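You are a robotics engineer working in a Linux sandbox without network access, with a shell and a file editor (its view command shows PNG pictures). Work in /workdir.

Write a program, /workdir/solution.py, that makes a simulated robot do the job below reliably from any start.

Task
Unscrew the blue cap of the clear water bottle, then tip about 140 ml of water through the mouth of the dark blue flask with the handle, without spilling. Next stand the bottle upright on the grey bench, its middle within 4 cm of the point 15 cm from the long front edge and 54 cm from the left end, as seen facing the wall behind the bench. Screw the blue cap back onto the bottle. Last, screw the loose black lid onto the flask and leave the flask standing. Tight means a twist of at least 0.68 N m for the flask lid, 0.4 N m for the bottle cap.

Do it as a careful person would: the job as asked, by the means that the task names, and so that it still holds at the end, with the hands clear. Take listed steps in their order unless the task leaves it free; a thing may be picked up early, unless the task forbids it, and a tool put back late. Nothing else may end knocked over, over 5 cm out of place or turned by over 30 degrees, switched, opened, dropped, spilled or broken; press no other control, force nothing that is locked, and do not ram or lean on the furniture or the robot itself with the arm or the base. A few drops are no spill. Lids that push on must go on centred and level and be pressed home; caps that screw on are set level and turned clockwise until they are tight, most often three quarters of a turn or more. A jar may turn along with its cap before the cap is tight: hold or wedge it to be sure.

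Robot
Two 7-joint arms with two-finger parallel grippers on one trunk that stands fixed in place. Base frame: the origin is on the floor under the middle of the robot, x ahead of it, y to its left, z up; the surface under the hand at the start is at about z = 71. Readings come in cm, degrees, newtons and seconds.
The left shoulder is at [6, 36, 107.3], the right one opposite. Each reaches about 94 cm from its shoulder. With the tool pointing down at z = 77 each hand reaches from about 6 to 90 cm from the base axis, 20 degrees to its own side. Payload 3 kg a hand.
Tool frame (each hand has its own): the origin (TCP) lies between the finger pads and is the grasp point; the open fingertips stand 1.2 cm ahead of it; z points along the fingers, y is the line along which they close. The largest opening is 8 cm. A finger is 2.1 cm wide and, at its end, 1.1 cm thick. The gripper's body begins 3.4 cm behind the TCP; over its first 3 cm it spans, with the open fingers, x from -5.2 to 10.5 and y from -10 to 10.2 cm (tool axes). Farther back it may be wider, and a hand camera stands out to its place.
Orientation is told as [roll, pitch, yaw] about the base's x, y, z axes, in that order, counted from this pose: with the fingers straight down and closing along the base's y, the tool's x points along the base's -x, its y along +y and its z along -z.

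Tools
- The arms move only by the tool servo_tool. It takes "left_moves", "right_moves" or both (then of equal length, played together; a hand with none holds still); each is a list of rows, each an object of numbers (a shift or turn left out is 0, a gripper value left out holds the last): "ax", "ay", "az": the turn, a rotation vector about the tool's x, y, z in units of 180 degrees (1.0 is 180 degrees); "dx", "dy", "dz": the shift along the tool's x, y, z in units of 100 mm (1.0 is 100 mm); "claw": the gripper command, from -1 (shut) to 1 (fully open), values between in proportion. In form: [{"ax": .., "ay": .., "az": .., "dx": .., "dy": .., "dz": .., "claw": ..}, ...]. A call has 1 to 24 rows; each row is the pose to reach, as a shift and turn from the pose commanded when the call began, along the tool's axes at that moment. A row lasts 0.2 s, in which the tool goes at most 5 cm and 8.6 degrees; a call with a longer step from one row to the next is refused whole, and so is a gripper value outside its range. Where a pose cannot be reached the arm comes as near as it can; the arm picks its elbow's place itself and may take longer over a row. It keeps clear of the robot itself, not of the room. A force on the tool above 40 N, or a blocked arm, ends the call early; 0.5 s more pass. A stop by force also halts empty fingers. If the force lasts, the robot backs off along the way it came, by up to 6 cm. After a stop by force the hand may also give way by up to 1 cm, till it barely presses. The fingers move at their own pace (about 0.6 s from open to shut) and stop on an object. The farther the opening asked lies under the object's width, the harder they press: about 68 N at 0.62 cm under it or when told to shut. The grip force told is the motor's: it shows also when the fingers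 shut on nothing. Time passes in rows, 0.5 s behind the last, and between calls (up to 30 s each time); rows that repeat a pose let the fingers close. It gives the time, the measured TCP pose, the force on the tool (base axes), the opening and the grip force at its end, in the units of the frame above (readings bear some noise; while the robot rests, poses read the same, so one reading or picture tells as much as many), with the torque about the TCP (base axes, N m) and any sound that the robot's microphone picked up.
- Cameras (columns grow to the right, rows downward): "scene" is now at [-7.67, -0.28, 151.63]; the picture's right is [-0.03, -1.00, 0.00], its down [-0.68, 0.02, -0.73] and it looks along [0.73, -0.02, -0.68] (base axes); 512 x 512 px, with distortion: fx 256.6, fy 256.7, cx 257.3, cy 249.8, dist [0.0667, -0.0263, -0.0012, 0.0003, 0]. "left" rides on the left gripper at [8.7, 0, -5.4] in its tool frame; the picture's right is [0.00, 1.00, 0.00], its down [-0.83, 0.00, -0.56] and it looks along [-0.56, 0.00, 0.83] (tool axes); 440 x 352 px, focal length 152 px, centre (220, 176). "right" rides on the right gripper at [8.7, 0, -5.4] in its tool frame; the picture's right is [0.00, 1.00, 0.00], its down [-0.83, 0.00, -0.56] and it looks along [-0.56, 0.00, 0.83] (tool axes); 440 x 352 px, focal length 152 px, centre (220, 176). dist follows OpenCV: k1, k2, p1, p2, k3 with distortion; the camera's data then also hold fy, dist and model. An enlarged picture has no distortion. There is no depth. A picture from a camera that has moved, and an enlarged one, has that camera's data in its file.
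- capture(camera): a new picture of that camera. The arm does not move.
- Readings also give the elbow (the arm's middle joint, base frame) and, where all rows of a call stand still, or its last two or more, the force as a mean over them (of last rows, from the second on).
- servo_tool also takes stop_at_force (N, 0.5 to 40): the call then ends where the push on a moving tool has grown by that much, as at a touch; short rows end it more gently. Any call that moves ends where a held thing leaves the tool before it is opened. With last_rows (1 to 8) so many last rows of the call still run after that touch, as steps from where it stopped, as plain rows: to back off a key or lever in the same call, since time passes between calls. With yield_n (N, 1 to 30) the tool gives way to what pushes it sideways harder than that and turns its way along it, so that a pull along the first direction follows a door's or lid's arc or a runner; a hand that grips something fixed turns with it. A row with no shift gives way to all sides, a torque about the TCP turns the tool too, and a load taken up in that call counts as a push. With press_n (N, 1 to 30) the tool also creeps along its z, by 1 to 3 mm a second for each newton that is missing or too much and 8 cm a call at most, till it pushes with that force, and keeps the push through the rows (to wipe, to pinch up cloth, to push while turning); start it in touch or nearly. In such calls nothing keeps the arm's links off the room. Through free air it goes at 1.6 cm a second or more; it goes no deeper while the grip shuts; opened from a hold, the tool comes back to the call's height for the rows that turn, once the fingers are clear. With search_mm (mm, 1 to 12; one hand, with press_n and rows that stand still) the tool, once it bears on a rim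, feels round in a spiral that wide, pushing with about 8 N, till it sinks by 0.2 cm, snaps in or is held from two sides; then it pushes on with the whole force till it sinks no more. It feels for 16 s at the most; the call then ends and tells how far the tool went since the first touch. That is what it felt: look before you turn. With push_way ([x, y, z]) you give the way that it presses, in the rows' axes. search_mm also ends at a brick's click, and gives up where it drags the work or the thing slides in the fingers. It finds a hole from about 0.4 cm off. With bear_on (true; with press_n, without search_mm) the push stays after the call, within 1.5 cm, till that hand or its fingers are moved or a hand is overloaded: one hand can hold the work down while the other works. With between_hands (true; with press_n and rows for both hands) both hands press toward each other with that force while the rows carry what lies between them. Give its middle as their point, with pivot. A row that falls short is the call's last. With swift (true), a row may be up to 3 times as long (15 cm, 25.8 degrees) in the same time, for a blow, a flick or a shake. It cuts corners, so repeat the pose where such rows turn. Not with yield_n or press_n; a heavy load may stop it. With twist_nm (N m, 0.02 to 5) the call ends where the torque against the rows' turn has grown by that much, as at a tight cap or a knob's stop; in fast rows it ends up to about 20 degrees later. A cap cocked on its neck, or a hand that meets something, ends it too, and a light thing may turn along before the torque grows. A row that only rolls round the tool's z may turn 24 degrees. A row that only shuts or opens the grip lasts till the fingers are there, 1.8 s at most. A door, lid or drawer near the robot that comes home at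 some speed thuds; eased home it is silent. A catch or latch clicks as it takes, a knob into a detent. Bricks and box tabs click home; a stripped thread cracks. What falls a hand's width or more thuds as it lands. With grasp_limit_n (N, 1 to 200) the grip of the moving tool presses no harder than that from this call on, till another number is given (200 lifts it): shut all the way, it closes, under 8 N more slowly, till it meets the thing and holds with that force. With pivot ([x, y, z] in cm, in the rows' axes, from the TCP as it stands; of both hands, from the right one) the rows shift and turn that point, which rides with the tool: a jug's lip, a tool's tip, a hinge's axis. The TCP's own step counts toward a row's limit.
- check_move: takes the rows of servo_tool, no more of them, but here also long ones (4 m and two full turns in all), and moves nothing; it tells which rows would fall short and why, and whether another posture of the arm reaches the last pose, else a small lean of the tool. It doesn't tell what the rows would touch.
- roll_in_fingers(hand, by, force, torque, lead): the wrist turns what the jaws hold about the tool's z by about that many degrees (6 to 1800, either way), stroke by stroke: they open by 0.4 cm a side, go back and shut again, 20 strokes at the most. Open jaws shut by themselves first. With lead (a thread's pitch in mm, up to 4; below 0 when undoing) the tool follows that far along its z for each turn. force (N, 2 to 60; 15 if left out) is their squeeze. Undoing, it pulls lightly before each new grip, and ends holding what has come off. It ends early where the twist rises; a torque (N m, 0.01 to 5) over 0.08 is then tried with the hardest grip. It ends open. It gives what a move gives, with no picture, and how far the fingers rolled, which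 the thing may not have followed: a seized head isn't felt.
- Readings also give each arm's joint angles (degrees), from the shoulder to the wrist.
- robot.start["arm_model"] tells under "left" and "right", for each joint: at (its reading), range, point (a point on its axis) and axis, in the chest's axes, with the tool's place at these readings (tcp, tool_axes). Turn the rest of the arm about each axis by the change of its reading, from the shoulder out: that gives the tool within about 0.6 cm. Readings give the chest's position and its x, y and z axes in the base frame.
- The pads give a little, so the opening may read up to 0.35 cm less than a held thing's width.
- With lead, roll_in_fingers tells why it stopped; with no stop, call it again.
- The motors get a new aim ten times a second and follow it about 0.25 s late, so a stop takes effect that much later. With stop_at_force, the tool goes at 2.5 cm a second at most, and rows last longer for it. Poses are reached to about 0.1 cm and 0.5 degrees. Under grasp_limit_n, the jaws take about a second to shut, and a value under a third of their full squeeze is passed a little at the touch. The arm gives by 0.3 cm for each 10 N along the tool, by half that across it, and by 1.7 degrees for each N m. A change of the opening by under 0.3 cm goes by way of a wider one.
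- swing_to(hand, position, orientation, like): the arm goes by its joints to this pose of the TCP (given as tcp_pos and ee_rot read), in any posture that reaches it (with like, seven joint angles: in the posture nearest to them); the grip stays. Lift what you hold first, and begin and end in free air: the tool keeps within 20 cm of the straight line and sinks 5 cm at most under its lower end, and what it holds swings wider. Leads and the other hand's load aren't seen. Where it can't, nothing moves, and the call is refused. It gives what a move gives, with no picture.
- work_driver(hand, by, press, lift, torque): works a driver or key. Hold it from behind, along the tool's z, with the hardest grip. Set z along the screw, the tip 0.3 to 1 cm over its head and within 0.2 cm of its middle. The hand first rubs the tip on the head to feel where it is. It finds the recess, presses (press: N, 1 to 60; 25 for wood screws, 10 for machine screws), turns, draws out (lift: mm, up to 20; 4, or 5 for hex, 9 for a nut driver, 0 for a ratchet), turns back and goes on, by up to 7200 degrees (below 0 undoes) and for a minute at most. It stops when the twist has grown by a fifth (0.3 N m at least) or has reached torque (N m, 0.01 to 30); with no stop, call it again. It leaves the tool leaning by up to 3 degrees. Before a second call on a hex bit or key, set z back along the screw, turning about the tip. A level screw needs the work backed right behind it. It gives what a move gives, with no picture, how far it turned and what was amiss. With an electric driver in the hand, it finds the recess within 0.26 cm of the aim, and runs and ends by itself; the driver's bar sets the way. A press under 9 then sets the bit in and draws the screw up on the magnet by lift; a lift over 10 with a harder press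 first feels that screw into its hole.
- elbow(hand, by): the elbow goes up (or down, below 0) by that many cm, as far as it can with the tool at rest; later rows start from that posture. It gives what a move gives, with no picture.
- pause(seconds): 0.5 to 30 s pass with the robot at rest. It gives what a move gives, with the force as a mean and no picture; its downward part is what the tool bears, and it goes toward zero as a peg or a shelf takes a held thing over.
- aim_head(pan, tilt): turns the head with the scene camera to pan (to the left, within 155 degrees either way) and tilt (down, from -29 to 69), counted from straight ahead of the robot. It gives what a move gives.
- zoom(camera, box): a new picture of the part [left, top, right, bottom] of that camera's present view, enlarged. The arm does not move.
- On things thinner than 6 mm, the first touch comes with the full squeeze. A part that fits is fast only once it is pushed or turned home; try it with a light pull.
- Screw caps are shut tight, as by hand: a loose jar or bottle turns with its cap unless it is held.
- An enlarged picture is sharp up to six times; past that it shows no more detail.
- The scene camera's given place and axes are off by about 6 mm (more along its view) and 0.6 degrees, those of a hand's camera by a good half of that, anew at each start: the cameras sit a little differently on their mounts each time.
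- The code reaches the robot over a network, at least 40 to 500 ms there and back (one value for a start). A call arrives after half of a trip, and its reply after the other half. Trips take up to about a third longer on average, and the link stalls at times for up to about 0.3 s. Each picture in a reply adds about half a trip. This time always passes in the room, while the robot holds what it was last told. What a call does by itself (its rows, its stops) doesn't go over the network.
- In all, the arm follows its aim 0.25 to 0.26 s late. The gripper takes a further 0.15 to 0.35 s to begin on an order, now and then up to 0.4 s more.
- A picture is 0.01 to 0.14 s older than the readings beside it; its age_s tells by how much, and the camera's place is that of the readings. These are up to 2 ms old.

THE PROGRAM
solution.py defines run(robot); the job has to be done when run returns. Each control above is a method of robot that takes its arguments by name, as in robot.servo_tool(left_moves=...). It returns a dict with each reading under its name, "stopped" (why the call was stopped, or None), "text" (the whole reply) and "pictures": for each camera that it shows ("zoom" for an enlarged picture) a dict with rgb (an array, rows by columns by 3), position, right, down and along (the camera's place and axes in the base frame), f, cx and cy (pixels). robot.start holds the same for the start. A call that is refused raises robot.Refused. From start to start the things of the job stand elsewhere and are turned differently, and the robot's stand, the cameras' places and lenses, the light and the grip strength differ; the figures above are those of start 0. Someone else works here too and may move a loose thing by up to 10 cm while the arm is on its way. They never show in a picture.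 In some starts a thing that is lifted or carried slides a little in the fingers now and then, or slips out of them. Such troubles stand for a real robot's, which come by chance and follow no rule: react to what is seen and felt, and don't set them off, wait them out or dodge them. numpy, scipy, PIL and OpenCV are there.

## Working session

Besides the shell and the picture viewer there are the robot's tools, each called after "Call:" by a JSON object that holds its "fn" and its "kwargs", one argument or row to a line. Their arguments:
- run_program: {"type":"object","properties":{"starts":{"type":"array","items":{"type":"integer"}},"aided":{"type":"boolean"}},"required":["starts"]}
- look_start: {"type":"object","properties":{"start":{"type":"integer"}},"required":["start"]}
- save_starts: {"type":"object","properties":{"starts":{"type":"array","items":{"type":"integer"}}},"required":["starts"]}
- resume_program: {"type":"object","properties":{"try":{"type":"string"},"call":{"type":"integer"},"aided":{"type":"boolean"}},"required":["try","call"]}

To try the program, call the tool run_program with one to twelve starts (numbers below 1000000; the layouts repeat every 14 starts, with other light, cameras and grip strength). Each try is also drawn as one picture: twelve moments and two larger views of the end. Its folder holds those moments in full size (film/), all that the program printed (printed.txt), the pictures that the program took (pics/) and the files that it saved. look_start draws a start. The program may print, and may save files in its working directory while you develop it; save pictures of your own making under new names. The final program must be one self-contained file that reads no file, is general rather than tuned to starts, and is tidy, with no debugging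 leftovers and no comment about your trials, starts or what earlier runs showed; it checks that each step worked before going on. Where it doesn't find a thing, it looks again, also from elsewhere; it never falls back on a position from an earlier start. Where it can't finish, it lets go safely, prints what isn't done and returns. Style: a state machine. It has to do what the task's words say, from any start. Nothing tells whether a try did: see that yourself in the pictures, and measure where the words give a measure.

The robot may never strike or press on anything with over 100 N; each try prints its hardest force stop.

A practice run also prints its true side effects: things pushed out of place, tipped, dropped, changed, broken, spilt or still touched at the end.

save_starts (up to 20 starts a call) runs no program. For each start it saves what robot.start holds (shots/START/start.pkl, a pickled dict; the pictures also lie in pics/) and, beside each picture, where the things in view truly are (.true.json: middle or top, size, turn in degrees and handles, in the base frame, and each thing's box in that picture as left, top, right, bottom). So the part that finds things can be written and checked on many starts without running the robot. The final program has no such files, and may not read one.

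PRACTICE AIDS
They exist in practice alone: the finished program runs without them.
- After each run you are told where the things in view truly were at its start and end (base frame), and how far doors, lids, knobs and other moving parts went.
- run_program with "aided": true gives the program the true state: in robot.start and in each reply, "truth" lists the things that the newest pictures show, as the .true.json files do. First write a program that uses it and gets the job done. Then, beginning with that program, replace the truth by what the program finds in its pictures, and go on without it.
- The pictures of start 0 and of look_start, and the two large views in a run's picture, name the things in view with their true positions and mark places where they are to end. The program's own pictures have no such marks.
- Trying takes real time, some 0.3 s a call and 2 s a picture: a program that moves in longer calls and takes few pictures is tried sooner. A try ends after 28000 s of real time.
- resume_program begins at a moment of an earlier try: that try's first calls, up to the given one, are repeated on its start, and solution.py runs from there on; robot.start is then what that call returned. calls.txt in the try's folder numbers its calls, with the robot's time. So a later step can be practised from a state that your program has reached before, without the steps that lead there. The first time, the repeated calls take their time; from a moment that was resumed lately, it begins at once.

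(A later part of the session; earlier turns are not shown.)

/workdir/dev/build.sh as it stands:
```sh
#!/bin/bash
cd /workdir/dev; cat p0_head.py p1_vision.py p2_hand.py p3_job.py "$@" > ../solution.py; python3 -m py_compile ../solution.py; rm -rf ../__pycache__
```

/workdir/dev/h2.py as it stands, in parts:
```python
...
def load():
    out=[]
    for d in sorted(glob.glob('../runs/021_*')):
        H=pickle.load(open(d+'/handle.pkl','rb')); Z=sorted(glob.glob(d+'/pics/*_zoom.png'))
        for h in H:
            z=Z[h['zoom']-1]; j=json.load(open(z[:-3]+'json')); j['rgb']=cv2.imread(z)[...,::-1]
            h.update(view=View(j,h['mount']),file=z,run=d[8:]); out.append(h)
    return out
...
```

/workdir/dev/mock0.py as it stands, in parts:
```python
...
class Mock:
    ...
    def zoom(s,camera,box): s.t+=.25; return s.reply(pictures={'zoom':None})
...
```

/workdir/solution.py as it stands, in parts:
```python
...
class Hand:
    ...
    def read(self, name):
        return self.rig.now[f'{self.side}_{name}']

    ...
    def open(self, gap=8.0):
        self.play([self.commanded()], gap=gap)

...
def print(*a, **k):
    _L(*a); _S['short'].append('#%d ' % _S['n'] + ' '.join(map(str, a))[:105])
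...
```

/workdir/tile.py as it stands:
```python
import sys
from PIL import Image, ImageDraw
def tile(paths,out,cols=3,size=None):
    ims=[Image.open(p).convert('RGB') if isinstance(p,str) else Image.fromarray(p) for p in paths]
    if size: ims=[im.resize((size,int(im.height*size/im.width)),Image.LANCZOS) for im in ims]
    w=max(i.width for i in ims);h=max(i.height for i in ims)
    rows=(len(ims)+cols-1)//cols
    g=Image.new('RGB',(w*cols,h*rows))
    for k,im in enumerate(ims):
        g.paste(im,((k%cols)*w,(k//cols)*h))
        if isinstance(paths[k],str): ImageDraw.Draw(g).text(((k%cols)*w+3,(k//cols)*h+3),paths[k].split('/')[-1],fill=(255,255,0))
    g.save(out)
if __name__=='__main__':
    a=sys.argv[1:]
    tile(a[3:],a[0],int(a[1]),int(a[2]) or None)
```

Call:
{"fn": "run_program", "kwargs": {
  "starts": [500,501,502,503,504,505,506,507,508,509,510,511]
}}

```text
start 500: the program ran to its end; ended at 507 s after 242 calls; force stops 0; side effects: none; picture: runs/026_start500/film.png
truly, at the start (base frame, cm): water bottle middle [63.7, 18.1, 82.5], turned -18.0 degrees; flask middle [70.6, 1.2, 79.5], turned -173.0 degrees; bench front top [60.0, 4.0, 71.0], turned -90.0 degrees; bottle cap middle [63.7, 18.1, 93.6], turned -18.0 degrees
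truly, at the end (base frame, cm): water bottle middle [61.2, 19.1, 82.5], turned -20.0 degrees; flask middle [53.5, -2.9, 79.5], turned -93.0 degrees; bench front top [60.0, 4.0, 71.0], turned -90.0 degrees; bottle cap middle [61.2, 19.1, 93.7], turned 74.0 degrees; flask lid middle [53.6, -0.8, 89.9], turned -62.0 degrees
truly, parts that move: right front corner flap turns from 0 (shut) to 90 (open) degrees: 0 at the start, 0 to 0 on the way, 0 at the end; front wall turns from 0 (shut) to 90 (open) degrees: 0 at the start, 0 to 0 on the way, 0 at the end; right front corner flap tab turns from 0 (shut) to 60 (open) degrees: 0.1 at the start, 0.1 to 0.1 on the way, 0.1 at the end; right front corner flap turns from 0 (shut) to 90 (open) degrees: 0 at the start, 0 to 0 on the way, 0 at the end; right front corner flap turns from 0 (shut) to 90 (open) degrees: 0 at the start, 0 to 0 on the way, 0 at the end; front wall turns from 0 (shut) to 90 (open) degrees: 0 at the start, 0 to 0 on the way, 0 at the end; front wall turns from 0 (shut) to 90 (open) degrees: 0 at the start, 0 to 0 on the way, 0 at the end; left front corner flap tab turns from 0 (shut) to 60 (open) degrees: -0 at the start, -0 to -0 on the way, 0 at the end
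#113 Poured about 145 ml.
#168 screwed cap True T ['0.59 '] off [0.11,0.04,0.01]
#230 screwed lid True T ['0.95 '] off [0.19,-0.01,-0.05]
#242 All steps are done.
sim 507 real 2674

start 501: the program ran to its end; ended at 498 s after 235 calls; force stops 0; side effects: none; picture: runs/026_start501/film.png
truly, at the start (base frame, cm): water bottle middle [48.6, 18.7, 82.5], turned 47.0 degrees; flask middle [47.1, -5.5, 79.5], turned -127.0 degrees; bench front top [55.0, 4.0, 71.0], turned -90.0 degrees; bottle cap middle [48.6, 18.7, 93.6], turned 47.0 degrees
truly, at the end (base frame, cm): water bottle middle [57.0, 19.4, 82.5], turned 47.0 degrees; flask middle [48.0, -3.3, 79.5], turned -95.0 degrees; bench front top [55.0, 4.0, 71.0], turned -90.0 degrees; bottle cap middle [57.0, 19.4, 93.7], turned 141.0 degrees; flask lid middle [48.1, -1.2, 89.9], turned -61.0 degrees
truly, parts that move: right front corner flap turns from 0 (shut) to 90 (open) degrees: 0 at the start, 0 to 0 on the way, 0 at the end; front wall turns from 0 (shut) to 90 (open) degrees: 0 at the start, 0 to 0 on the way, 0 at the end; front wall turns from 0 (shut) to 90 (open) degrees: 0 at the start, 0 to 0 on the way, 0 at the end; front wall turns from 0 (shut) to 90 (open) degrees: 0 at the start, 0 to 0 on the way, 0 at the end; left front corner flap tab turns from 0 (shut) to 60 (open) degrees: -0 at the start, -0 to -0 on the way, -0 at the end; left front corner flap turns from 0 (shut) to 90 (open) degrees: 3.6 at the start, 3.6 to 3.6 on the way, 3.6 at the end; left front corner flap turns from 0 (shut) to 90 (open) degrees: 3.6 at the start, 3.6 to 3.6 on the way, 3.6 at the end; left front corner flap turns from 0 (shut) to 90 (open) degrees: 1.1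 at the start, 1.1 to 1.1 on the way, 1.1 at the end
#107 Poured about 139 ml.
#160 screwed cap True T ['0.58 '] off [0.05,-0.08,0.04]
#223 screwed lid True T ['0.98 '] off [0.06,-0.07,-0.05]
#235 All steps are done.
sim 497 real 2607

start 502: the program ran to its end; ended at 509 s after 252 calls; force stops 0; side effects: none; picture: runs/026_start502/film.png
truly, at the start (base frame, cm): water bottle middle [54.4, 20.8, 82.5], turned -161.0 degrees; flask middle [61.2, 0.5, 79.5], turned 99.0 degrees; bench front top [55.0, 4.0, 71.0], turned -90.0 degrees; bottle cap middle [54.4, 20.8, 93.6], turned -161.0 degrees; flask lid middle [54.0, -17.9, 72.8], turned -90.0 degrees
truly, at the end (base frame, cm): water bottle middle [56.7, 20.0, 82.5], turned -163.0 degrees; flask middle [49.7, -2.0, 79.5], turned -39.0 degrees; bench front top [55.0, 4.0, 71.0], turned -90.0 degrees; bottle cap middle [56.7, 20.0, 93.7], turned -68.0 degrees; flask lid middle [48.1, -0.7, 89.9], turned -65.0 degrees
truly, parts that move: right front corner flap tab turns from 0 (shut) to 60 (open) degrees: 0.1 at the start, 0.1 to 0.1 on the way, 0.1 at the end; right front corner flap turns from 0 (shut) to 90 (open) degrees: 0 at the start, 0 to 0 on the way, 0 at the end; right front corner flap turns from 0 (shut) to 90 (open) degrees: 0 at the start, 0 to 0 on the way, 0 at the end; front wall turns from 0 (shut) to 90 (open) degrees: 0 at the start, 0 to 0 on the way, 0 at the end; front wall turns from 0 (shut) to 90 (open) degrees: 0 at the start, 0 to 0 on the way, 0 at the end; right side wall front tab turns from 0 (shut) to 60 (open) degrees: 0.1 at the start, 0.1 to 0.1 on the way, 0.1 at the end; left front corner flap tab turns from 0 (shut) to 60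 (open) degrees: -0 at the start, -0 to -0 on the way, -0 at the end; left front corner flap turns from 0 (shut) to 90 (open) degrees: 3.6 at the start, 3.6 to 3.6 on the way, 3.6 at the end
#80 The bottle does not hang as it was gripped.
#123 Poured about 137 ml.
#176 screwed cap True T ['0.58 '] off [0.08,-0.03,-0.01]
#240 screwed lid True T ['1.02 '] off [0.03,-0.09,-0.06]
#252 All steps are done.
sim 508 real 2356

start 503: the program ran to its end; ended at 441 s after 233 calls; force stops 0; side effects: none; picture: runs/026_start503/film.png
truly, at the start (base frame, cm): water bottle middle [53.0, 21.6, 82.5], turned -119.0 degrees; flask middle [51.9, -4.7, 79.5], turned 14.0 degrees; bench front top [60.0, 4.0, 71.0], turned -90.0 degrees; bottle cap middle [53.0, 21.6, 93.6], turned -119.0 degrees; flask lid middle [59.0, -17.9, 72.8], turned -90.0 degrees
truly, at the end (base frame, cm): water bottle middle [61.1, 18.6, 82.5], turned -116.0 degrees; flask middle [55.8, -2.2, 79.5], turned -38.0 degrees; bench front top [60.0, 4.0, 71.0], turned -90.0 degrees; bottle cap middle [61.1, 18.6, 93.7], turned -27.0 degrees; flask lid middle [54.2, -0.8, 89.9], turned -68.0 degrees
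truly, parts that move: right front corner flap turns from 0 (shut) to 90 (open) degrees: 0 at the start, 0 to 0 on the way, 0 at the end; right front corner flap tab turns from 0 (shut) to 60 (open) degrees: 0.1 at the start, 0.1 to 0.1 on the way, 0.1 at the end; right front corner flap turns from 0 (shut) to 90 (open) degrees: 0 at the start, 0 to 0 on the way, 0 at the end; right front corner flap turns from 0 (shut) to 90 (open) degrees: 0 at the start, 0 to 0 on the way, 0 at the end; front wall turns from 0 (shut) to 90 (open) degrees: 0 at the start, 0 to 0 on the way, 0 at the end; front wall turns from 0 (shut) to 90 (open) degrees: 0 at the start, 0 to 0 on the way, 0 at the end; left front corner flap tab turns from 0 (shut) to 60 (open) degrees: -0 at the start, -0 to -0 on the way, -0 at the end; left front corner flap turns from 0 (shut) to 90 (open) degrees: 3.6 at the start, 3.6 to 3.6 on the way, 3.6 at the end
#104 Poured about 143 ml.
#158 screwed cap True T ['0.62 '] off [0.08,0.04,-0.01]
#221 screwed lid True T ['1.08 '] off [0.08,-0.03,-0.03]
#233 All steps are done.
sim 441 real 2476

start 504: the program ran to its end; ended at 458 s after 241 calls; force stops 0; side effects: none; picture: runs/026_start504/film.png
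truly, at the start (base frame, cm): water bottle middle [65.5, 16.9, 82.5], turned 157.0 degrees; flask middle [52.1, 3.5, 79.5], turned 13.0 degrees; bench front top [60.0, -1.0, 71.0], turned -90.0 degrees; bottle cap middle [65.5, 16.9, 93.6], turned 157.0 degrees; flask lid middle [59.0, -22.9, 72.8], turned -90.0 degrees
truly, at the end (base frame, cm): water bottle middle [62.3, 14.8, 82.5], turned 155.0 degrees; flask middle [55.5, -7.1, 79.5], turned -35.0 degrees; bench front top [60.0, -1.0, 71.0], turned -90.0 degrees; bottle cap middle [62.3, 14.8, 93.7], turned -113.0 degrees; flask lid middle [53.8, -5.8, 89.9], turned -60.0 degrees
truly, parts that move: front wall turns from 0 (shut) to 90 (open) degrees: 0 at the start, 0 to 0 on the way, 0 at the end; left front corner flap turns from 0 (shut) to 90 (open) degrees: 3.6 at the start, 3.6 to 3.6 on the way, 3.6 at the end; right front corner flap turns from 0 (shut) to 90 (open) degrees: 0 at the start, 0 to 0 on the way, 0 at the end; left front corner flap tab turns from 0 (shut) to 60 (open) degrees: -0 at the start, -0 to -0 on the way, 0 at the end; left front corner flap turns from 0 (shut) to 90 (open) degrees: 3.6 at the start, 3.6 to 3.6 on the way, 3.6 at the end; left front corner flap turns from 0 (shut) to 90 (open) degrees: 1.1 at the start, 1.1 to 1.1 on the way, 1.1 at the end; left side wall turns from 0 (shut) to 90 (open) degrees: 2.5 at the start, 2.5 to 2.5 on the way, 2.5 at the end; left side wall turns from 0 (shut) to 90 (open) degrees: 2.2 at the start, 2.2 to 2.2 on the way, 2.2 at the end
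#110 Poured about 136 ml.
#166 screwed cap True T ['0.62 '] off [0.16,0.05,-0.07]
#229 screwed lid True T ['0.97 '] off [0.13,-0.11,0.00]
#241 All steps are done.
sim 457 real 2380

start 505: the program ran to its end; ended at 563 s after 243 calls; force stops 0; side effects: none; picture: runs/026_start505/film.png
truly, at the start (base frame, cm): water bottle middle [55.3, 15.5, 82.5], turned 36.0 degrees; flask middle [67.3, -3.5, 79.5], turned 5.0 degrees; bench front top [60.0, -1.0, 71.0], turned -90.0 degrees; bottle cap middle [55.3, 15.5, 93.6], turned 36.0 degrees; flask lid middle [59.0, -22.9, 72.8], turned -90.0 degrees
truly, at the end (base frame, cm): water bottle middle [62.4, 14.6, 82.5], turned 35.0 degrees; flask middle [55.8, -7.4, 79.5], turned -35.0 degrees; bench front top [60.0, -1.0, 71.0], turned -90.0 degrees; bottle cap middle [62.4, 14.6, 93.7], turned 132.0 degrees; flask lid middle [54.0, -6.2, 89.9], turned -62.0 degrees
truly, parts that move: right front corner flap tab turns from 0 (shut) to 60 (open) degrees: 0.1 at the start, 0.1 to 0.1 on the way, 0.1 at the end; right front corner flap turns from 0 (shut) to 90 (open) degrees: 0 at the start, 0 to 0 on the way, 0 at the end; right front corner flap turns from 0 (shut) to 90 (open) degrees: 0 at the start, 0 to 0 on the way, 0 at the end; front wall turns from 0 (shut) to 90 (open) degrees: 0 at the start, 0 to 0 on the way, 0 at the end; front wall turns from 0 (shut) to 90 (open) degrees: 0 at the start, 0 to 0 on the way, 0 at the end; left front corner flap turns from 0 (shut) to 90 (open) degrees: 3.6 at the start, 3.6 to 3.6 on the way, 3.6 at the end; left front corner flap tab turns from 0 (shut) to 60 (open) degrees: -0 at the start, -0 to -0 on the way, -0 at the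 end; left front corner flap turns from 0 (shut) to 90 (open) degrees: 3.6 at the start, 3.6 to 3.6 on the way, 3.6 at the end
#113 Poured about 140 ml.
#167 screwed cap True T ['0.58 '] off [0.10,-0.04,-0.02]
#231 screwed lid True T ['1.10 '] off [0.09,-0.00,-0.07]
#243 All steps are done.
sim 562 real 2589

start 506: the program ran to its end; ended at 508 s after 235 calls; force stops 0; side effects: none; picture: runs/026_start506/film.png
truly, at the start (base frame, cm): water bottle middle [51.4, 18.8, 82.5], turned 151.0 degrees; flask middle [49.7, 0.3, 79.5], turned 164.0 degrees; bench front top [55.0, 4.0, 71.0], turned -90.0 degrees; bottle cap middle [51.4, 18.8, 93.6], turned 151.0 degrees; flask lid middle [54.0, -17.9, 72.8], turned -90.0 degrees; right front corner flap middle [85.2, -1.8, 74.0], turned to 0.0 degrees (shut 0.0, open 90.0); marker cap middle [70.1, -28.9, 72.0], turned 179.0 degrees
truly, at the end (base frame, cm): water bottle middle [57.4, 19.7, 82.5], turned 154.0 degrees; flask middle [48.5, -3.4, 79.5], turned -92.0 degrees; bench front top [55.0, 4.0, 71.0], turned -90.0 degrees; bottle cap middle [57.4, 19.7, 93.7], turned -112.0 degrees; flask lid middle [48.6, -1.3, 89.9], turned -65.0 degrees
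truly, parts that move: right front corner flap turns from 0 (shut) to 90 (open) degrees: 0 at the start, 0 to 0 on the way, 0 at the end; front wall turns from 0 (shut) to 90 (open) degrees: 0 at the start, 0 to 0 on the way, 0 at the end; left front corner flap turns from 0 (shut) to 90 (open) degrees: 3.6 at the start, 3.6 to 3.6 on the way, 3.6 at the end; right front corner flap tab turns from 0 (shut) to 60 (open) degrees: 0.1 at the start, 0.1 to 0.1 on the way, 0.1 at the end; right front corner flap turns from 0 (shut) to 90 (open) degrees: 0 at the start, 0 to 0 on the way, 0 at the end; right front corner flap turns from 0 (shut) to 90 (open) degrees: 0 at the start, 0 to 0 on the way, 0 at the end; front wall turns from 0 (shut) to 90 (open) degrees: 0 at the start, 0 to 0 on the way, 0 at the end; front wall turns from 0 (shut) to 90 (open) degrees: 0 at the start, 0 to 0 on the way, 0 at the end
#107 Poured about 145 ml.
#160 screwed cap True T ['0.59 '] off [0.04,0.01,-0.03]
#223 screwed lid True T ['0.98 '] off [0.02,-0.04,-0.06]
#235 All steps are done.
sim 508 real 2569

start 507: the program ran to its end; ended at 414 s after 228 calls; force stops 0; side effects: none; picture: runs/026_start507/film.png
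truly, at the start (base frame, cm): water bottle middle [61.1, 18.4, 82.5], turned 27.0 degrees; flask middle [49.3, 3.0, 79.5], turned -83.0 degrees; bench front top [55.0, 4.0, 71.0], turned -90.0 degrees; bottle cap middle [61.1, 18.4, 93.6], turned 27.0 degrees; flask lid middle [54.0, -17.9, 72.8], turned -90.0 degrees
truly, at the end (base frame, cm): water bottle middle [57.0, 20.3, 82.5], turned 35.0 degrees; flask middle [49.2, -2.6, 79.5], turned -86.0 degrees; bench front top [55.0, 4.0, 71.0], turned -90.0 degrees; bottle cap middle [57.0, 20.3, 93.7], turned 133.0 degrees; flask lid middle [49.0, -0.5, 89.9], turned -61.0 degrees
truly, parts that move: front wall turns from 0 (shut) to 90 (open) degrees: 0 at the start, 0 to 0 on the way, 0 at the end; right front corner flap turns from 0 (shut) to 90 (open) degrees: 0 at the start, 0 to 0 on the way, 0 at the end; left front corner flap turns from 0 (shut) to 90 (open) degrees: 3.6 at the start, 3.6 to 3.6 on the way, 3.6 at the end; left side wall turns from 0 (shut) to 90 (open) degrees: 2.5 at the start, 2.5 to 2.5 on the way, 2.5 at the end; left front corner flap turns from 0 (shut) to 90 (open) degrees: 3.6 at the start, 3.6 to 3.6 on the way, 3.6 at the end; front wall turns from 0 (shut) to 90 (open) degrees: 0 at the start, 0 to 0 on the way, 0 at the end; left side wall turns from 0 (shut) to 90 (open) degrees: 2.2 at the start, 2.2 to 2.2 on the way, 2.2 at the end; left side wall turns from 0 (shut) to 90 (open) degrees: 2.5 at the start, 2.5 to 2.5 on the way, 2.5 at the end
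#101 Poured about 140 ml.
#153 screwed cap True T ['0.58 '] off [0.06,0.08,-0.02]
#216 screwed lid True T ['0.98 '] off [0.11,0.04,-0.10]
#228 All steps are done.
sim 414 real 1989

start 508: the program ran to its end; ended at 487 s after 235 calls; force stops 0; side effects: none; picture: runs/026_start508/film.png
truly, at the start (base frame, cm): water bottle middle [49.1, 24.4, 82.5], turned -83.0 degrees; flask middle [49.8, 5.6, 79.5], turned 140.0 degrees; bench front top [50.0, 9.0, 71.0], turned -90.0 degrees; bottle cap middle [49.1, 24.4, 93.6], turned -83.0 degrees; flask lid middle [49.0, -12.9, 72.8], turned -90.0 degrees
truly, at the end (base frame, cm): water bottle middle [52.1, 25.3, 82.5], turned -85.0 degrees; flask middle [43.7, 2.4, 79.5], turned -94.0 degrees; bench front top [50.0, 9.0, 71.0], turned -90.0 degrees; bottle cap middle [52.1, 25.3, 93.7], turned 14.0 degrees; flask lid middle [43.8, 4.5, 89.9], turned -60.0 degrees; mobile phone middle [70.3, 25.0, 71.5], turned -20.0 degrees
truly, parts that move: right front corner flap turns from 0 (shut) to 90 (open) degrees: 0 at the start, 0 to 0 on the way, 0 at the end; front wall turns from 0 (shut) to 90 (open) degrees: 0 at the start, 0 to 0 on the way, 0 at the end; right front corner flap turns from 0 (shut) to 90 (open) degrees: 0 at the start, 0 to 0 on the way, 0 at the end; right front corner flap turns from 0 (shut) to 90 (open) degrees: 0 at the start, 0 to 0 on the way, 0 at the end; front wall turns from 0 (shut) to 90 (open) degrees: 0 at the start, 0 to 0 on the way, 0 at the end; front wall turns from 0 (shut) to 90 (open) degrees: 0 at the start, 0 to 0 on the way, 0 at the end; left front corner flap tab turns from 0 (shut) to 60 (open) degrees: -0 at the start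, -0 to -0 on the way, -0 at the end; left front corner flap turns from 0 (shut) to 90 (open) degrees: 3.6 at the start, 3.6 to 3.6 on the way, 3.6 at the end
#107 Poured about 141 ml.
#160 screwed cap True T ['0.60 '] off [0.12,0.10,0.00]
#223 screwed lid True T ['0.96 '] off [0.04,-0.02,0.00]
#235 All steps are done.
sim 487 real 2598

start 509: the program ran to its end; ended at 511 s after 262 calls; force stops 0; side effects: none; picture: runs/026_start509/film.png
truly, at the start (base frame, cm): water bottle middle [66.4, 20.5, 82.5], turned -18.0 degrees; flask middle [77.6, 0.7, 79.5], turned -105.0 degrees; bench front top [75.0, 4.0, 71.0], turned -90.0 degrees; bottle cap middle [66.4, 20.5, 93.6], turned -18.0 degrees
truly, at the end (base frame, cm): water bottle middle [74.9, 18.3, 82.5], turned -24.0 degrees; flask middle [67.8, -3.4, 79.5], turned -107.0 degrees; bench front top [75.0, 4.0, 71.0], turned -90.0 degrees; bottle cap middle [74.9, 18.3, 93.7], turned 94.0 degrees; flask lid middle [68.3, -1.4, 89.9], turned -74.0 degrees
truly, parts that move: right front corner flap turns from 0 (shut) to 90 (open) degrees: 0 at the start, 0 to 0 on the way, 0 at the end; front wall turns from 0 (shut) to 90 (open) degrees: 0 at the start, 0 to 0 on the way, 0 at the end; right front corner flap tab turns from 0 (shut) to 60 (open) degrees: 0.1 at the start, 0.1 to 0.1 on the way, 0.1 at the end; right front corner flap turns from 0 (shut) to 90 (open) degrees: 0 at the start, 0 to 0 on the way, 0 at the end; right front corner flap turns from 0 (shut) to 90 (open) degrees: 0 at the start, 0 to 0 on the way, 0 at the end; front wall turns from 0 (shut) to 90 (open) degrees: 0 at the start, 0 to 0 on the way, 0 at the end; front wall turns from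 0 (shut) to 90 (open) degrees: 0 at the start, 0 to 0 on the way, 0 at the end; left front corner flap tab turns from 0 (shut) to 60 (open) degrees: -0 at the start, -0 to -0 on the way, 0 at the end
#113 Poured about 131 ml.
#180 screwed cap True T ['0.62 '] off [-0.15,0.05,0.06]
#251 screwed lid True T ['0.97 '] off [-0.09,0.04,-0.05]
#262 All steps are done.
sim 511 real 2239

start 510: the program ran to its end; ended at 493 s after 241 calls; force stops 0; side effects: none; picture: runs/026_start510/film.png
truly, at the start (base frame, cm): water bottle middle [60.1, 20.2, 82.5], turned 142.0 degrees; flask middle [61.9, -1.8, 79.5], turned 117.0 degrees; bench front top [55.0, 4.0, 71.0], turned -90.0 degrees; bottle cap middle [60.1, 20.2, 93.6], turned 142.0 degrees; flask lid middle [54.0, -17.9, 72.8], turned -90.0 degrees; mobile phone middle [75.3, 20.0, 71.5], turned -20.0 degrees; left front corner flap middle [85.0, 18.2, 74.2], turned to 3.6 degrees (shut 0.0, open 90.0)
truly, at the end (base frame, cm): water bottle middle [56.9, 19.9, 82.5], turned 145.0 degrees; flask middle [49.3, -1.7, 79.5], turned -86.0 degrees; bench front top [55.0, 4.0, 71.0], turned -90.0 degrees; bottle cap middle [56.9, 19.9, 93.7], turned -121.0 degrees; flask lid middle [49.1, 0.3, 89.9], turned -51.0 degrees
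truly, parts that move: left front corner flap turns from 0 (shut) to 90 (open) degrees: 3.6 at the start, 3.6 to 3.6 on the way, 3.6 at the end; right front corner flap tab turns from 0 (shut) to 60 (open) degrees: 0.1 at the start, 0.1 to 0.1 on the way, 0.1 at the end; right front corner flap turns from 0 (shut) to 90 (open) degrees: 0 at the start, 0 to 0 on the way, 0 at the end; right front corner flap turns from 0 (shut) to 90 (open) degrees: 0 at the start, 0 to 0 on the way, 0 at the end; front wall turns from 0 (shut) to 90 (open) degrees: 0 at the start, 0 to 0 on the way, 0 at the end; front wall turns from 0 (shut) to 90 (open) degrees: 0 at the start, 0 to 0 on the way, 0 at the end; right side wall front tab turns from 0 (shut) to 60 (open) degrees: 0.1 at the start, 0.1 to 0.1 on the way, 0.1 at the end; left front corner flap tab turns from 0 (shut) to 60 (open) degrees: -0 at the start, -0 to -0 on the way, -0 at the end
#113 Poured about 143 ml.
#166 screwed cap True T ['0.58 '] off [0.11,-0.00,-0.00]
#229 screwed lid True T ['1.00 '] off [0.12,-0.00,0.00]
#241 All steps are done.
sim 493 real 2677

start 511: the program ran to its end; ended at 502 s after 253 calls; force stops 0; side effects: none; picture: runs/026_start511/film.png
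truly, at the start (base frame, cm): water bottle middle [68.3, 20.7, 82.5], turned 140.0 degrees; flask middle [74.4, 4.3, 79.5], turned -21.0 degrees; bottle cap middle [68.3, 20.7, 93.6], turned 140.0 degrees
truly, at the end (base frame, cm): water bottle middle [74.6, 19.0, 82.5], turned 139.0 degrees; flask middle [70.3, -0.3, 79.5], turned -31.0 degrees; bottle cap middle [74.6, 19.0, 93.7], turned -87.0 degrees
truly, parts that move: front wall turns from 0 (shut) to 90 (open) degrees: 0 at the start, 0 to 0 on the way, 0 at the end; front wall turns from 0 (shut) to 90 (open) degrees: 0 at the start, 0 to 0 on the way, 0 at the end; right front corner flap turns from 0 (shut) to 90 (open) degrees: 0 at the start, 0 to 0 on the way, 0 at the end; left front corner flap tab turns from 0 (shut) to 60 (open) degrees: -0 at the start, -0 to -0 on the way, 0 at the end; front wall turns from 0 (shut) to 90 (open) degrees: 0 at the start, 0 to 0 on the way, 0 at the end; right front corner flap tab turns from 0 (shut) to 60 (open) degrees: 0.1 at the start, 0.1 to 0.1 on the way, 0.1 at the end; right front corner flap turns from 0 (shut) to 90 (open) degrees: 0 at the start, 0 to 0 on the way, 0 at the end; right front corner flap turns from 0 (shut) to 90 (open) degrees: 0 at the start, 0 to 0 on the way, 0 at the end
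#113 Poured about 137 ml.
#178 screwed cap True T ['0.58 '] off [-0.17,-0.03,0.12]
#242 screwed lid True T ['0.98 '] off [-0.06,-0.01,-0.08]
#253 All steps are done.
sim 501 real 2325
```

```bash
cd /workdir; awk '$1>=72 && $1<=96' runs/026_start502/log.txt | cut -c1-200; tail -16 runs/026_start511/log.txt | cut -c1-170
```

```text
72 t110 park_cap>put_down R4  [63.47,-12.08,82.56] y83 l0.3 F[-0.1,-0.5,0.0] T0.00 g4.66/0 
   73 z25 see cap [63.60,-12.03,72.55] s1.00 a0.0 
74 t112 lift_bottle>hover R6  [63.46,-12.16,99.53] y83 l0.3 F[-0.3,-0.3,0.2] T0.04 g4.66/0 
75 t114 lift_bottle>hover R8  [51.64,1.52,104.15] y35 l0.1 F[-0.2,-0.1,0.0] T0.01 g4.66/0 
   76 z26 see flask [48.13,-0.80,88.19] s1.00 a0.0 
77 t117 lift_bottle>raise_bottle L3  [54.14,21.10,84.04] az-70 t0.6 F[0.3,0.2,-3.1] T0.02 g6.16/28 
78 t120 lift_bottle L10  [61.22,8.69,84.09] az-55 t0.5 F[-0.4,0.0,-2.5] T-0.02 g6.16/28 
79 t150 lift_bottle>weigh L0 seco=30 [61.23,8.71,84.11] az-55 t0.5 F[0.03,0.04,-2.55] T0.02 g6.16/28 
   80 z27 see open bottle [61.30,8.65,92.84] s1.00 a0.5  inleft [8.73,-0.05,0.16]
81 t152 stand_bottle>raise_bottle L3  [61.47,8.72,86.65] az-55 t0.5 F[-1.2,-0.8,-1.9] T0.03 g6.16/28 
82 t154 stand_bottle>carry_bottle L9  [56.91,20.18,86.83] az-70 t0.2 F[-0.1,0.3,-3.0] T0.01 g6.16/27 
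83 t155 stand_bottle L4 stop=4 [56.91,20.18,85.36] az-70 t0.2 F[1.2,-0.3,-3.4] T-0.02 g6.16/28 
84 t158 stand_bottle L18 stop=4 [56.87,20.11,83.87] az-70 t0.2 F[-0.1,0.2,-0.5] T0.02 g6.16/27 STOP8 
85 t159 stand_bottle>open_left L1  [56.88,20.01,83.90] az-70 t0.2 F[-0.1,-0.1,0.16] T-0.01 g7.98/0 
86 t162 stand_bottle>hover R12  [58.53,16.20,104.50] y110 l0.0 F[0.7,0.9,-0.4] T0.01 g4.66/0 
   87 z28 see open bottle [56.94,19.98,92.48] s1.00 a0.0 
88 t164 stand_bottle L3 stop=8 [56.91,20.25,81.02] az-70 t0.2 F[0.5,-0.6,-0.9] T-0.01 g7.98/0 
89 t165 stand_bottle L1 gras=30.0 [56.90,20.24,80.99] az-70 t0.3 F[-0.37,-0.07,0.19] T0.03 g6.12/28 
   90 z29 see open bottle [57.09,19.95,92.54] s1.00 a0.0 
91 t169 lift_bottle>hover R12  [51.63,1.32,104.16] y35 l0.1 F[0.8,-0.2,-0.5] T0.03 g4.66/0 
   92 z30 see flask [48.13,-0.79,88.23] s1.00 a0.0 
93 t170 lift_bottle>raise_bottle L3  [56.92,20.16,84.00] az-70 t0.3 F[-0.4,-0.6,-1.2] T0.02 g6.12/28 
94 t172 lift_bottle L9  [61.19,8.88,84.27] az-55 t0.2 F[0.0,-0.3,-2.7] T0.02 g6.12/28 
95 t203 lift_bottle>weigh L0 seco=30 [61.21,8.93,84.29] az-55 t0.2 F[0.05,0.0,-2.59] T0.00 g6.12/28 
   96 z31 see open bottle [61.23,8.39,96.11] s1.00 a0.2  inleft [11.82,0.27,0.49]
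240 t479 screw_lid>screw_down R1  [68.64,0.69,89.94] y-52 l0.4 F[-0.37,-0.3,0.08] T-0.01 g7.97/0 
241 t480 screw_lid>screw_down R4  [68.68,0.67,96.95] y-52 l0.4 F[0.1,0.5,-0.6] T-0.04 g7.97/0 
   242 z60 see lid [68.46,0.73,87.94] s0.85 a0.0 
screwed lid True T ['0.98 '] off [-0.06,-0.01,-0.08]
243 t482 inspect>free_right R3  [68.78,0.71,99.50] y-52 l0.4 F[-0.1,0.8,-0.4] T0.00 g7.97/0 
244 t483 inspect>open_left L1  [68.40,0.92,83.44] az-55 t179.7 F[0.0,0.16,0.03] T0.00 g8.04/0 
245 t485 inspect>free_left L7  [62.48,9.45,83.44] az-55 t179.7 F[0.9,-0.5,0.4] T0.00 g8.04/0 
246 t488 inspect>go_to_lookout R12  [47.83,-31.88,113.95] y-0 l0.3 F[0.0,-0.1,0.7] T0.00 g7.97/0 
247 t491 inspect>free_left L8  [62.52,9.38,107.91] az-55 t179.7 F[0.0,-0.3,0.4] T-0.01 g8.04/0 
248 t493 inspect>free_left L11  [54.00,45.99,107.96] az-55 t179.7 F[-0.7,-0.5,-0.5] T0.03 g8.04/0 
249 t496 inspect>hover R11  [68.37,0.75,103.86] y31 l0.4 F[0.6,-0.5,-0.4] T-0.03 g7.97/0 
   250 z61 see lid [68.47,0.78,87.95] s0.82 a0.0 
251 t498 inspect>hover R5  [65.23,11.79,106.20] y38 l0.4 F[0.6,0.0,0.3] T-0.04 g7.97/0 
   252 z62 see bottle [74.36,18.87,94.30] s1.00 a0.0 
253 t502 inspect>go_to_lookout R13  [48.22,-31.95,113.99] y0 l0.3 F[-0.3,0.2,-0.4] T0.01 g7.97/0 
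All steps are done.
```

View /workdir/runs/026_start511/film.png

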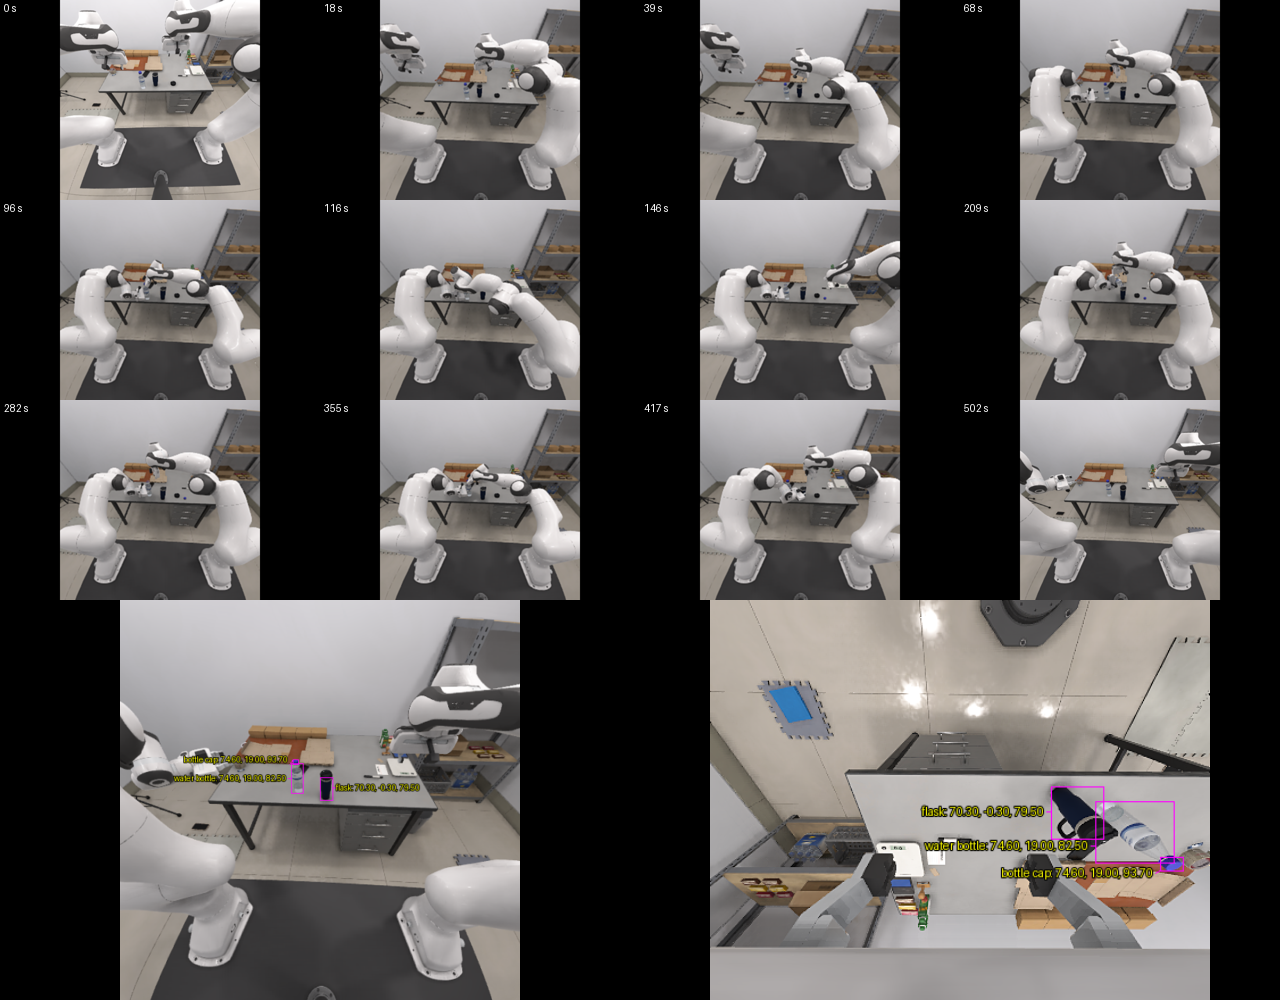

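```bash
cd /workdir; grep -c NONE runs/026_*/log.txt | tr '\n' ' '; echo; grep NONE runs/026_*/log.txt | cut -c1-120 | head -30; grep -h "elbow" runs/026_*/calls.txt | wc -l; dev/build.sh; python3 - <<'E'
import ast,collections
src=open('/workdir/solution.py').read(); t=ast.parse(src)
defs=[];uses=collections.Counter()
for n in ast.walk(t):
    if isinstance(n,(ast.FunctionDef,ast.ClassDef)): defs.append(n.name)
    if isinstance(n,ast.Name):
        if isinstance(n.ctx,ast.Load): uses[n.id]+=1
        else: defs.append(n.id)
    if isinstance(n,ast.Attribute):
        if isinstance(n.ctx,ast.Load): uses[n.attr]+=1
        else: defs.append(n.attr)
    if isinstance(n,ast.alias): defs.append(n.asname or n.name)
    if isinstance(n,ast.arg): defs.append(n.arg)
print(sorted({d for d in defs if not uses[d]}))
print(len(src.splitlines()), max(map(len,src.splitlines())))
E
```

```text
runs/026_start500/log.txt:0 runs/026_start501/log.txt:0 runs/026_start502/log.txt:0 runs/026_start503/log.txt:0 runs/026_start504/log.txt:0 runs/026_start505/log.txt:5 runs/026_start506/log.txt:0 runs/026_start507/log.txt:0 runs/026_start508/log.txt:0 runs/026_start509/log.txt:0 runs/026_start510/log.txt:0 runs/026_start511/log.txt:0 
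runs/026_start505/log.txt:   6 z2 see flask NONE 
runs/026_start505/log.txt:   9 z3 see flask NONE 
runs/026_start505/log.txt:   10 z4 see flask NONE 
runs/026_start505/log.txt:   11 z5 see flask NONE 
runs/026_start505/log.txt:   14 z6 see flask NONE 
11
['_', '__init__']
1479 118
```

```bash
cd /workdir; cat > /tmp/mv.py <<'E'
import re,glob,numpy as np
for f in sorted(glob.glob('/workdir/runs/02[26]_*/log.txt')):
    L=open(f).read().split('\n'); seen={}
    for l in L:
        m=re.match(r'\s+(\d+) z\d+ see (flask|lid|bottle|cap|open bottle) \[(.*?)\]',l)
        if m: seen.setdefault(m[2],[]).append((int(m[1]),np.array(eval(m[3]))))
    out=[]
    for k in ('flask','lid','bottle'):
        s=seen[k]; a=s[0][1]; b=s[1][1]
        out.append('%s %.1f'%(k,np.hypot(*(a-b)[:2])))
    lid=[p for n,p in seen['lid'] if p[2]<76]
    out.append('lidspan %.1f'%np.hypot(*np.ptp(np.array(lid),axis=0)[:2]))
    cap=[p for n,p in seen['cap'] if p[2]<74]
    out.append('capspan %.1f'%np.hypot(*np.ptp(np.array(cap),axis=0)[:2]))
    print(f[14:26],*out)
E
python3 /tmp/mv.py
```

```text
022_start400 flask 0.1 lid 0.3 bottle 0.4 lidspan 0.4 capspan 0.1
022_start401 flask 1.5 lid 0.3 bottle 0.2 lidspan 1.0 capspan 0.1
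022_start402 flask 3.2 lid 0.7 bottle 1.2 lidspan 1.8 capspan 0.1
022_start403 flask 1.0 lid 0.1 bottle 0.1 lidspan 1.0 capspan 4.6
022_start404 flask 0.1 lid 0.3 bottle 0.3 lidspan 0.4 capspan 44.9
022_start405 flask 1.6 lid 0.8 bottle 1.0 lidspan 1.8 capspan 0.1
022_start406 flask 0.5 lid 0.1 bottle 0.5 lidspan 0.6 capspan 0.1
022_start407 flask 1.2 lid 0.7 bottle 0.7 lidspan 1.5 capspan 0.1
022_start408 flask 1.5 lid 0.3 bottle 0.4 lidspan 0.6 capspan 0.1
022_start409 flask 0.8 lid 0.1 bottle 0.4 lidspan 1.0 capspan 0.1
022_start410 flask 1.0 lid 0.2 bottle 0.2 lidspan 0.5 capspan 0.1
022_start411 flask 0.4 lid 0.2 bottle 0.1 lidspan 0.9 capspan 0.1
026_start500 flask 0.5 lid 0.3 bottle 0.9 lidspan 0.5 capspan 0.1
026_start501 flask 0.3 lid 0.2 bottle 0.2 lidspan 0.6 capspan 0.1
026_start502 flask 1.4 lid 0.2 bottle 0.2 lidspan 1.1 capspan 0.2
026_start503 flask 1.2 lid 0.5 bottle 0.5 lidspan 0.7 capspan 0.1
026_start504 flask 0.3 lid 0.3 bottle 1.0 lidspan 0.4 capspan 0.1
026_start505 flask 0.9 lid 0.1 bottle 0.2 lidspan 0.6 capspan 0.1
026_start506 flask 1.1 lid 0.6 bottle 0.3 lidspan 0.9 capspan 0.0
026_start507 flask 1.7 lid 0.4 bottle 0.7 lidspan 1.5 capspan 0.1
026_start508 flask 1.4 lid 0.1 bottle 0.2 lidspan 0.8 capspan 0.0
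026_start509 flask 1.7 lid 0.7 bottle 0.9 lidspan 1.0 capspan 0.1
026_start510 flask 0.9 lid 0.0 bottle 0.1 lidspan 1.3 capspan 0.1
026_start511 flask 2.6 lid 0.4 bottle 0.7 lidspan 2.1 capspan 0.1
```

```bash
cd /workdir; head -24 runs/026_start505/log.txt | cut -c1-150; ls runs/026_start505/pics | head -24 | tr '\n' ' '; python3 tile.py /tmp/a.png 3 420 $(ls runs/026_start505/pics/*zoom*.png | sed -n 2,7p)
```

```text
1 t2 survey>go_to_lookout R5  [47.93,-31.95,114.03] y0 l0.1 F[0.5,-0.4,0.0] T0.00 g8.00/0 
2 t4 survey>go_to_lookout L8  [51.94,54.06,116.05] az-90 t90.0 F[0.3,0.6,1.1] T0.02 g8.02/0 
   5 z1 see bottle [55.70,15.10,94.31] s1.00 a0.0 
   6 z2 see flask NONE 
7 t12 survey>go_to_lookout R3  [48.05,-32.04,114.01] y0 l0.0 F[0.3,0.2,0.6] T-0.01 g8.00/0 
8 t13 survey>go_to_lookout L3  [51.92,54.05,116.04] az0 t90.0 F[-0.1,0.3,0.0] T0.04 g8.02/0 
   9 z3 see flask NONE 
   10 z4 see flask NONE 
   11 z5 see flask NONE 
12 t23 survey>go_to_lookout R7  [57.96,-14.04,118.03] y0 l0.1 F[0.1,0.2,-0.3] T0.00 g8.00/0 
13 t26 survey>go_to_lookout L7  [41.95,36.07,120.01] az45 t90.1 F[-0.4,1.4,-0.6] T-0.02 g8.02/0 
   14 z6 see flask NONE 
   15 z7 see flask [65.63,-3.08,87.14] s0.93 a0.0 
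   16 z8 see lid [59.53,-23.31,70.51] s0.99 a0.0 
17 t34 survey>go_to_lookout R7  [48.02,-32.05,114.08] y0 l0.1 F[0.3,-0.5,0.0] T0.03 g8.00/0 
18 t37 survey>go_to_lookout L7  [51.98,53.99,115.99] az-135 t89.9 F[0.9,-0.2,1.1] T0.01 g8.02/0 
   bench_corner (array([47.46, 68.69, 71.  ]), 0.0)
20 t39 survey>go_to_lookout R3  [48.03,-32.07,114.00] y0 l0.0 F[-0.6,0.4,0.1] T-0.01 g8.00/0 
21 t40 survey>go_to_lookout L3  [51.98,53.99,115.99] az0 t90.0 F[0.6,-0.1,0.1] T0.00 g8.02/0 
22 t43 calibrate>hover R9  [58.25,-7.18,109.91] y29 l0.1 F[0.5,0.1,0.0] T-0.03 g8.00/0 
   23 z10 see flask [65.00,-3.69,88.43] s1.00 a0.0 
   24 z11 see flask [64.98,-3.70,88.48] s1.00 a0.0 
25 t47 calibrate>hover R5  [59.65,-6.66,100.02] y29 l19.7 F[-1.1,-0.5,0.5] T0.00 g8.00/0 
   26 z12 see flask [65.01,-3.74,88.25] s1.00 a0.0 
000_left.json 000_left.png 000_right.json 000_right.png 000_scene.json 000_scene.png 005_scene.json 005_scene.png 006_zoom.json 006_zoom.png 007_zoom.json 007_zoom.png 011_zoom.json 011_zoom.png 012_zoom.json 012_zoom.png 013_zoom.json 013_zoom.png 018_zoom.json 018_zoom.png 019_zoom.json 019_zoom.png 020_zoom.json 020_zoom.png 
```

View /tmp/a.png

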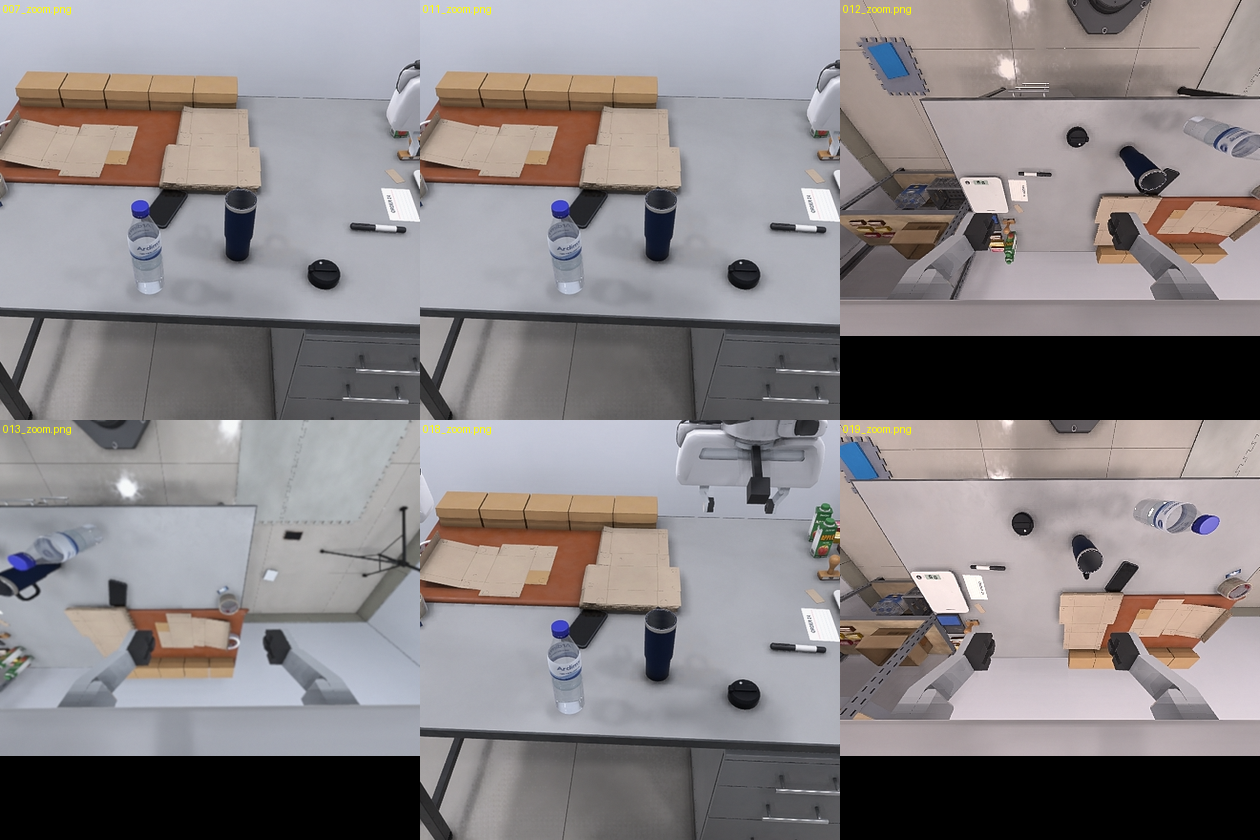

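```bash
cd /workdir/dev; sed -n 1,30p t9.py | cut -c1-200; cat > u1.py <<'E'
import json,glob,sys,numpy as np
from PIL import Image
G={}; exec(''.join(open(f).read() for f in ('p0_head.py','p1_vision.py','p2_hand.py','p3_job.py')),G)
np.set_printoptions(precision=2,suppress=True,legacy='1.25')
def pic(f):
    d=json.load(open(f[:-3]+'json')); d['rgb']=np.array(Image.open(f).convert('RGB')); return d
if __name__=='__main__':
  for f in sorted(glob.glob('../runs/026_start505/pics/*zoom.png'))[1:7]:
    d=pic(f)
    if 'position' not in d: print(d.keys())
    v=G['View'](d,np.zeros(6)); mid=np.array([62,2,88.])
    print(f[-12:])
    for g in G['search'](v,G['RIM'],mid,40):
        print('  ',g,[(G['fit'](v,G['RIM'],g,slack=s).place,round(G['fit'](v,G['RIM'],g,slack=s).share,2)) for s in (.5,.2)])
E
python3 u1.py; ls ../shots | wc -l
```

```text
import sys,pickle,json,cv2,numpy as np
G={}; exec(''.join(open(f).read() for f in ('p0_head.py','p1_vision.py')),G); globals().update(G)
np.set_printoptions(precision=2,suppress=True,legacy='1.25')
S=pickle.load(open('set9.pkl','rb'))
def view(o,mount=None):
    p=json.load(open(o['pic'][:-3]+'json')); p['rgb']=cv2.imread(o['pic'])[...,::-1]
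    return View(p,(M.get(o['run'],np.zeros(6)) if o['calibrated'] else np.zeros(6)) if mount is None else mount)
def close(o):
    p=json.load(open(o['pic'][:-3]+'json')); return p['position'][0]>15 and p['position'][1]<45
M={}
for run in ('100','102','103','106','109'):
    c=[o for o in S if o['run']==run and o['who']=='calibrate' and not o['calibrated']][-4:]
    M[run]=mount_error([view(o) for o in c],[o['old'] for o in c])[0]
007_zoom.png
   [65.5 -4.5 88. ] [(array([65.83, -4.11, 87.88]), 0.61), (array([65.81, -4.11, 87.89]), 0.6)]
   [ 46.  -18.5  88. ] [(array([ 45.67, -18.69,  87.79]), 0.52), (array([ 45.64, -18.66,  87.85]), 0.51)]
   [62. -4. 88.] [(array([62.47, -3.89, 88.67]), 0.29), (array([62.47, -3.9 , 88.7 ]), 0.29)]
011_zoom.png
   [65.5 -4.5 88. ] [(array([65.84, -4.12, 87.85]), 0.62), (array([65.83, -4.11, 87.87]), 0.59)]
   [ 46.  -18.5  88. ] [(array([ 45.65, -18.67,  87.82]), 0.5), (array([ 45.66, -18.68,  87.81]), 0.5)]
   [62. -4. 88.] [(array([62.47, -3.88, 88.64]), 0.28), (array([62.43, -3.89, 88.65]), 0.28)]
012_zoom.png
   [68.5 -2.  88. ] [(array([68.4 , -2.23, 87.9 ]), 0.47), (array([68.4 , -2.23, 87.9 ]), 0.47)]
   [64.  -0.5 88. ] [(array([64.3 , -0.89, 88.04]), 0.52), (array([64.3 , -0.89, 88.04]), 0.52)]
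   [60.5 -8.5 88. ] [(array([60.78, -8.83, 87.63]), 0.38), (array([60.78, -8.83, 87.63]), 0.38)]
013_zoom.png
   [95.5 24.5 88. ] [(array([95.7 , 24.96, 87.97]), 0.25), (array([95.7 , 24.96, 87.97]), 0.25)]
   [63.   3.5 88. ] [(array([63.31,  3.75, 88.06]), 0.49), (array([63.31,  3.75, 88.06]), 0.49)]
   [92.5 26.  88. ] [(array([92.99, 26.61, 88.23]), 0.14), (array([92.99, 26.61, 88.23]), 0.14)]
018_zoom.png
   [65.5 -4.5 88. ] [(array([65.82, -4.11, 87.88]), 0.59), (array([65.81, -4.11, 87.89]), 0.58)]
   [ 45.  -18.5  88. ] [(array([ 45.26, -18.55,  88.28]), 0.49), (array([ 45.25, -18.56,  88.28]), 0.5)]
   [62. -4. 88.] [(array([62.5 , -3.9 , 88.58]), 0.27), (array([62.48, -3.9 , 88.61]), 0.28)]
019_zoom.png
   [65.5 -3.5 88. ] [(array([65.63, -3.08, 87.14]), 0.93), (array([65.63, -3.08, 87.14]), 0.93)]
   [72.5  5.  88. ] [(array([72.19,  5.19, 87.67]), 0.53), (array([72.19,  5.19, 87.67]), 0.53)]
   [62.5 -5.  88. ] [(array([62.8 , -4.94, 87.84]), 0.26), (array([62.8 , -4.94, 87.84]), 0.26)]
20
```

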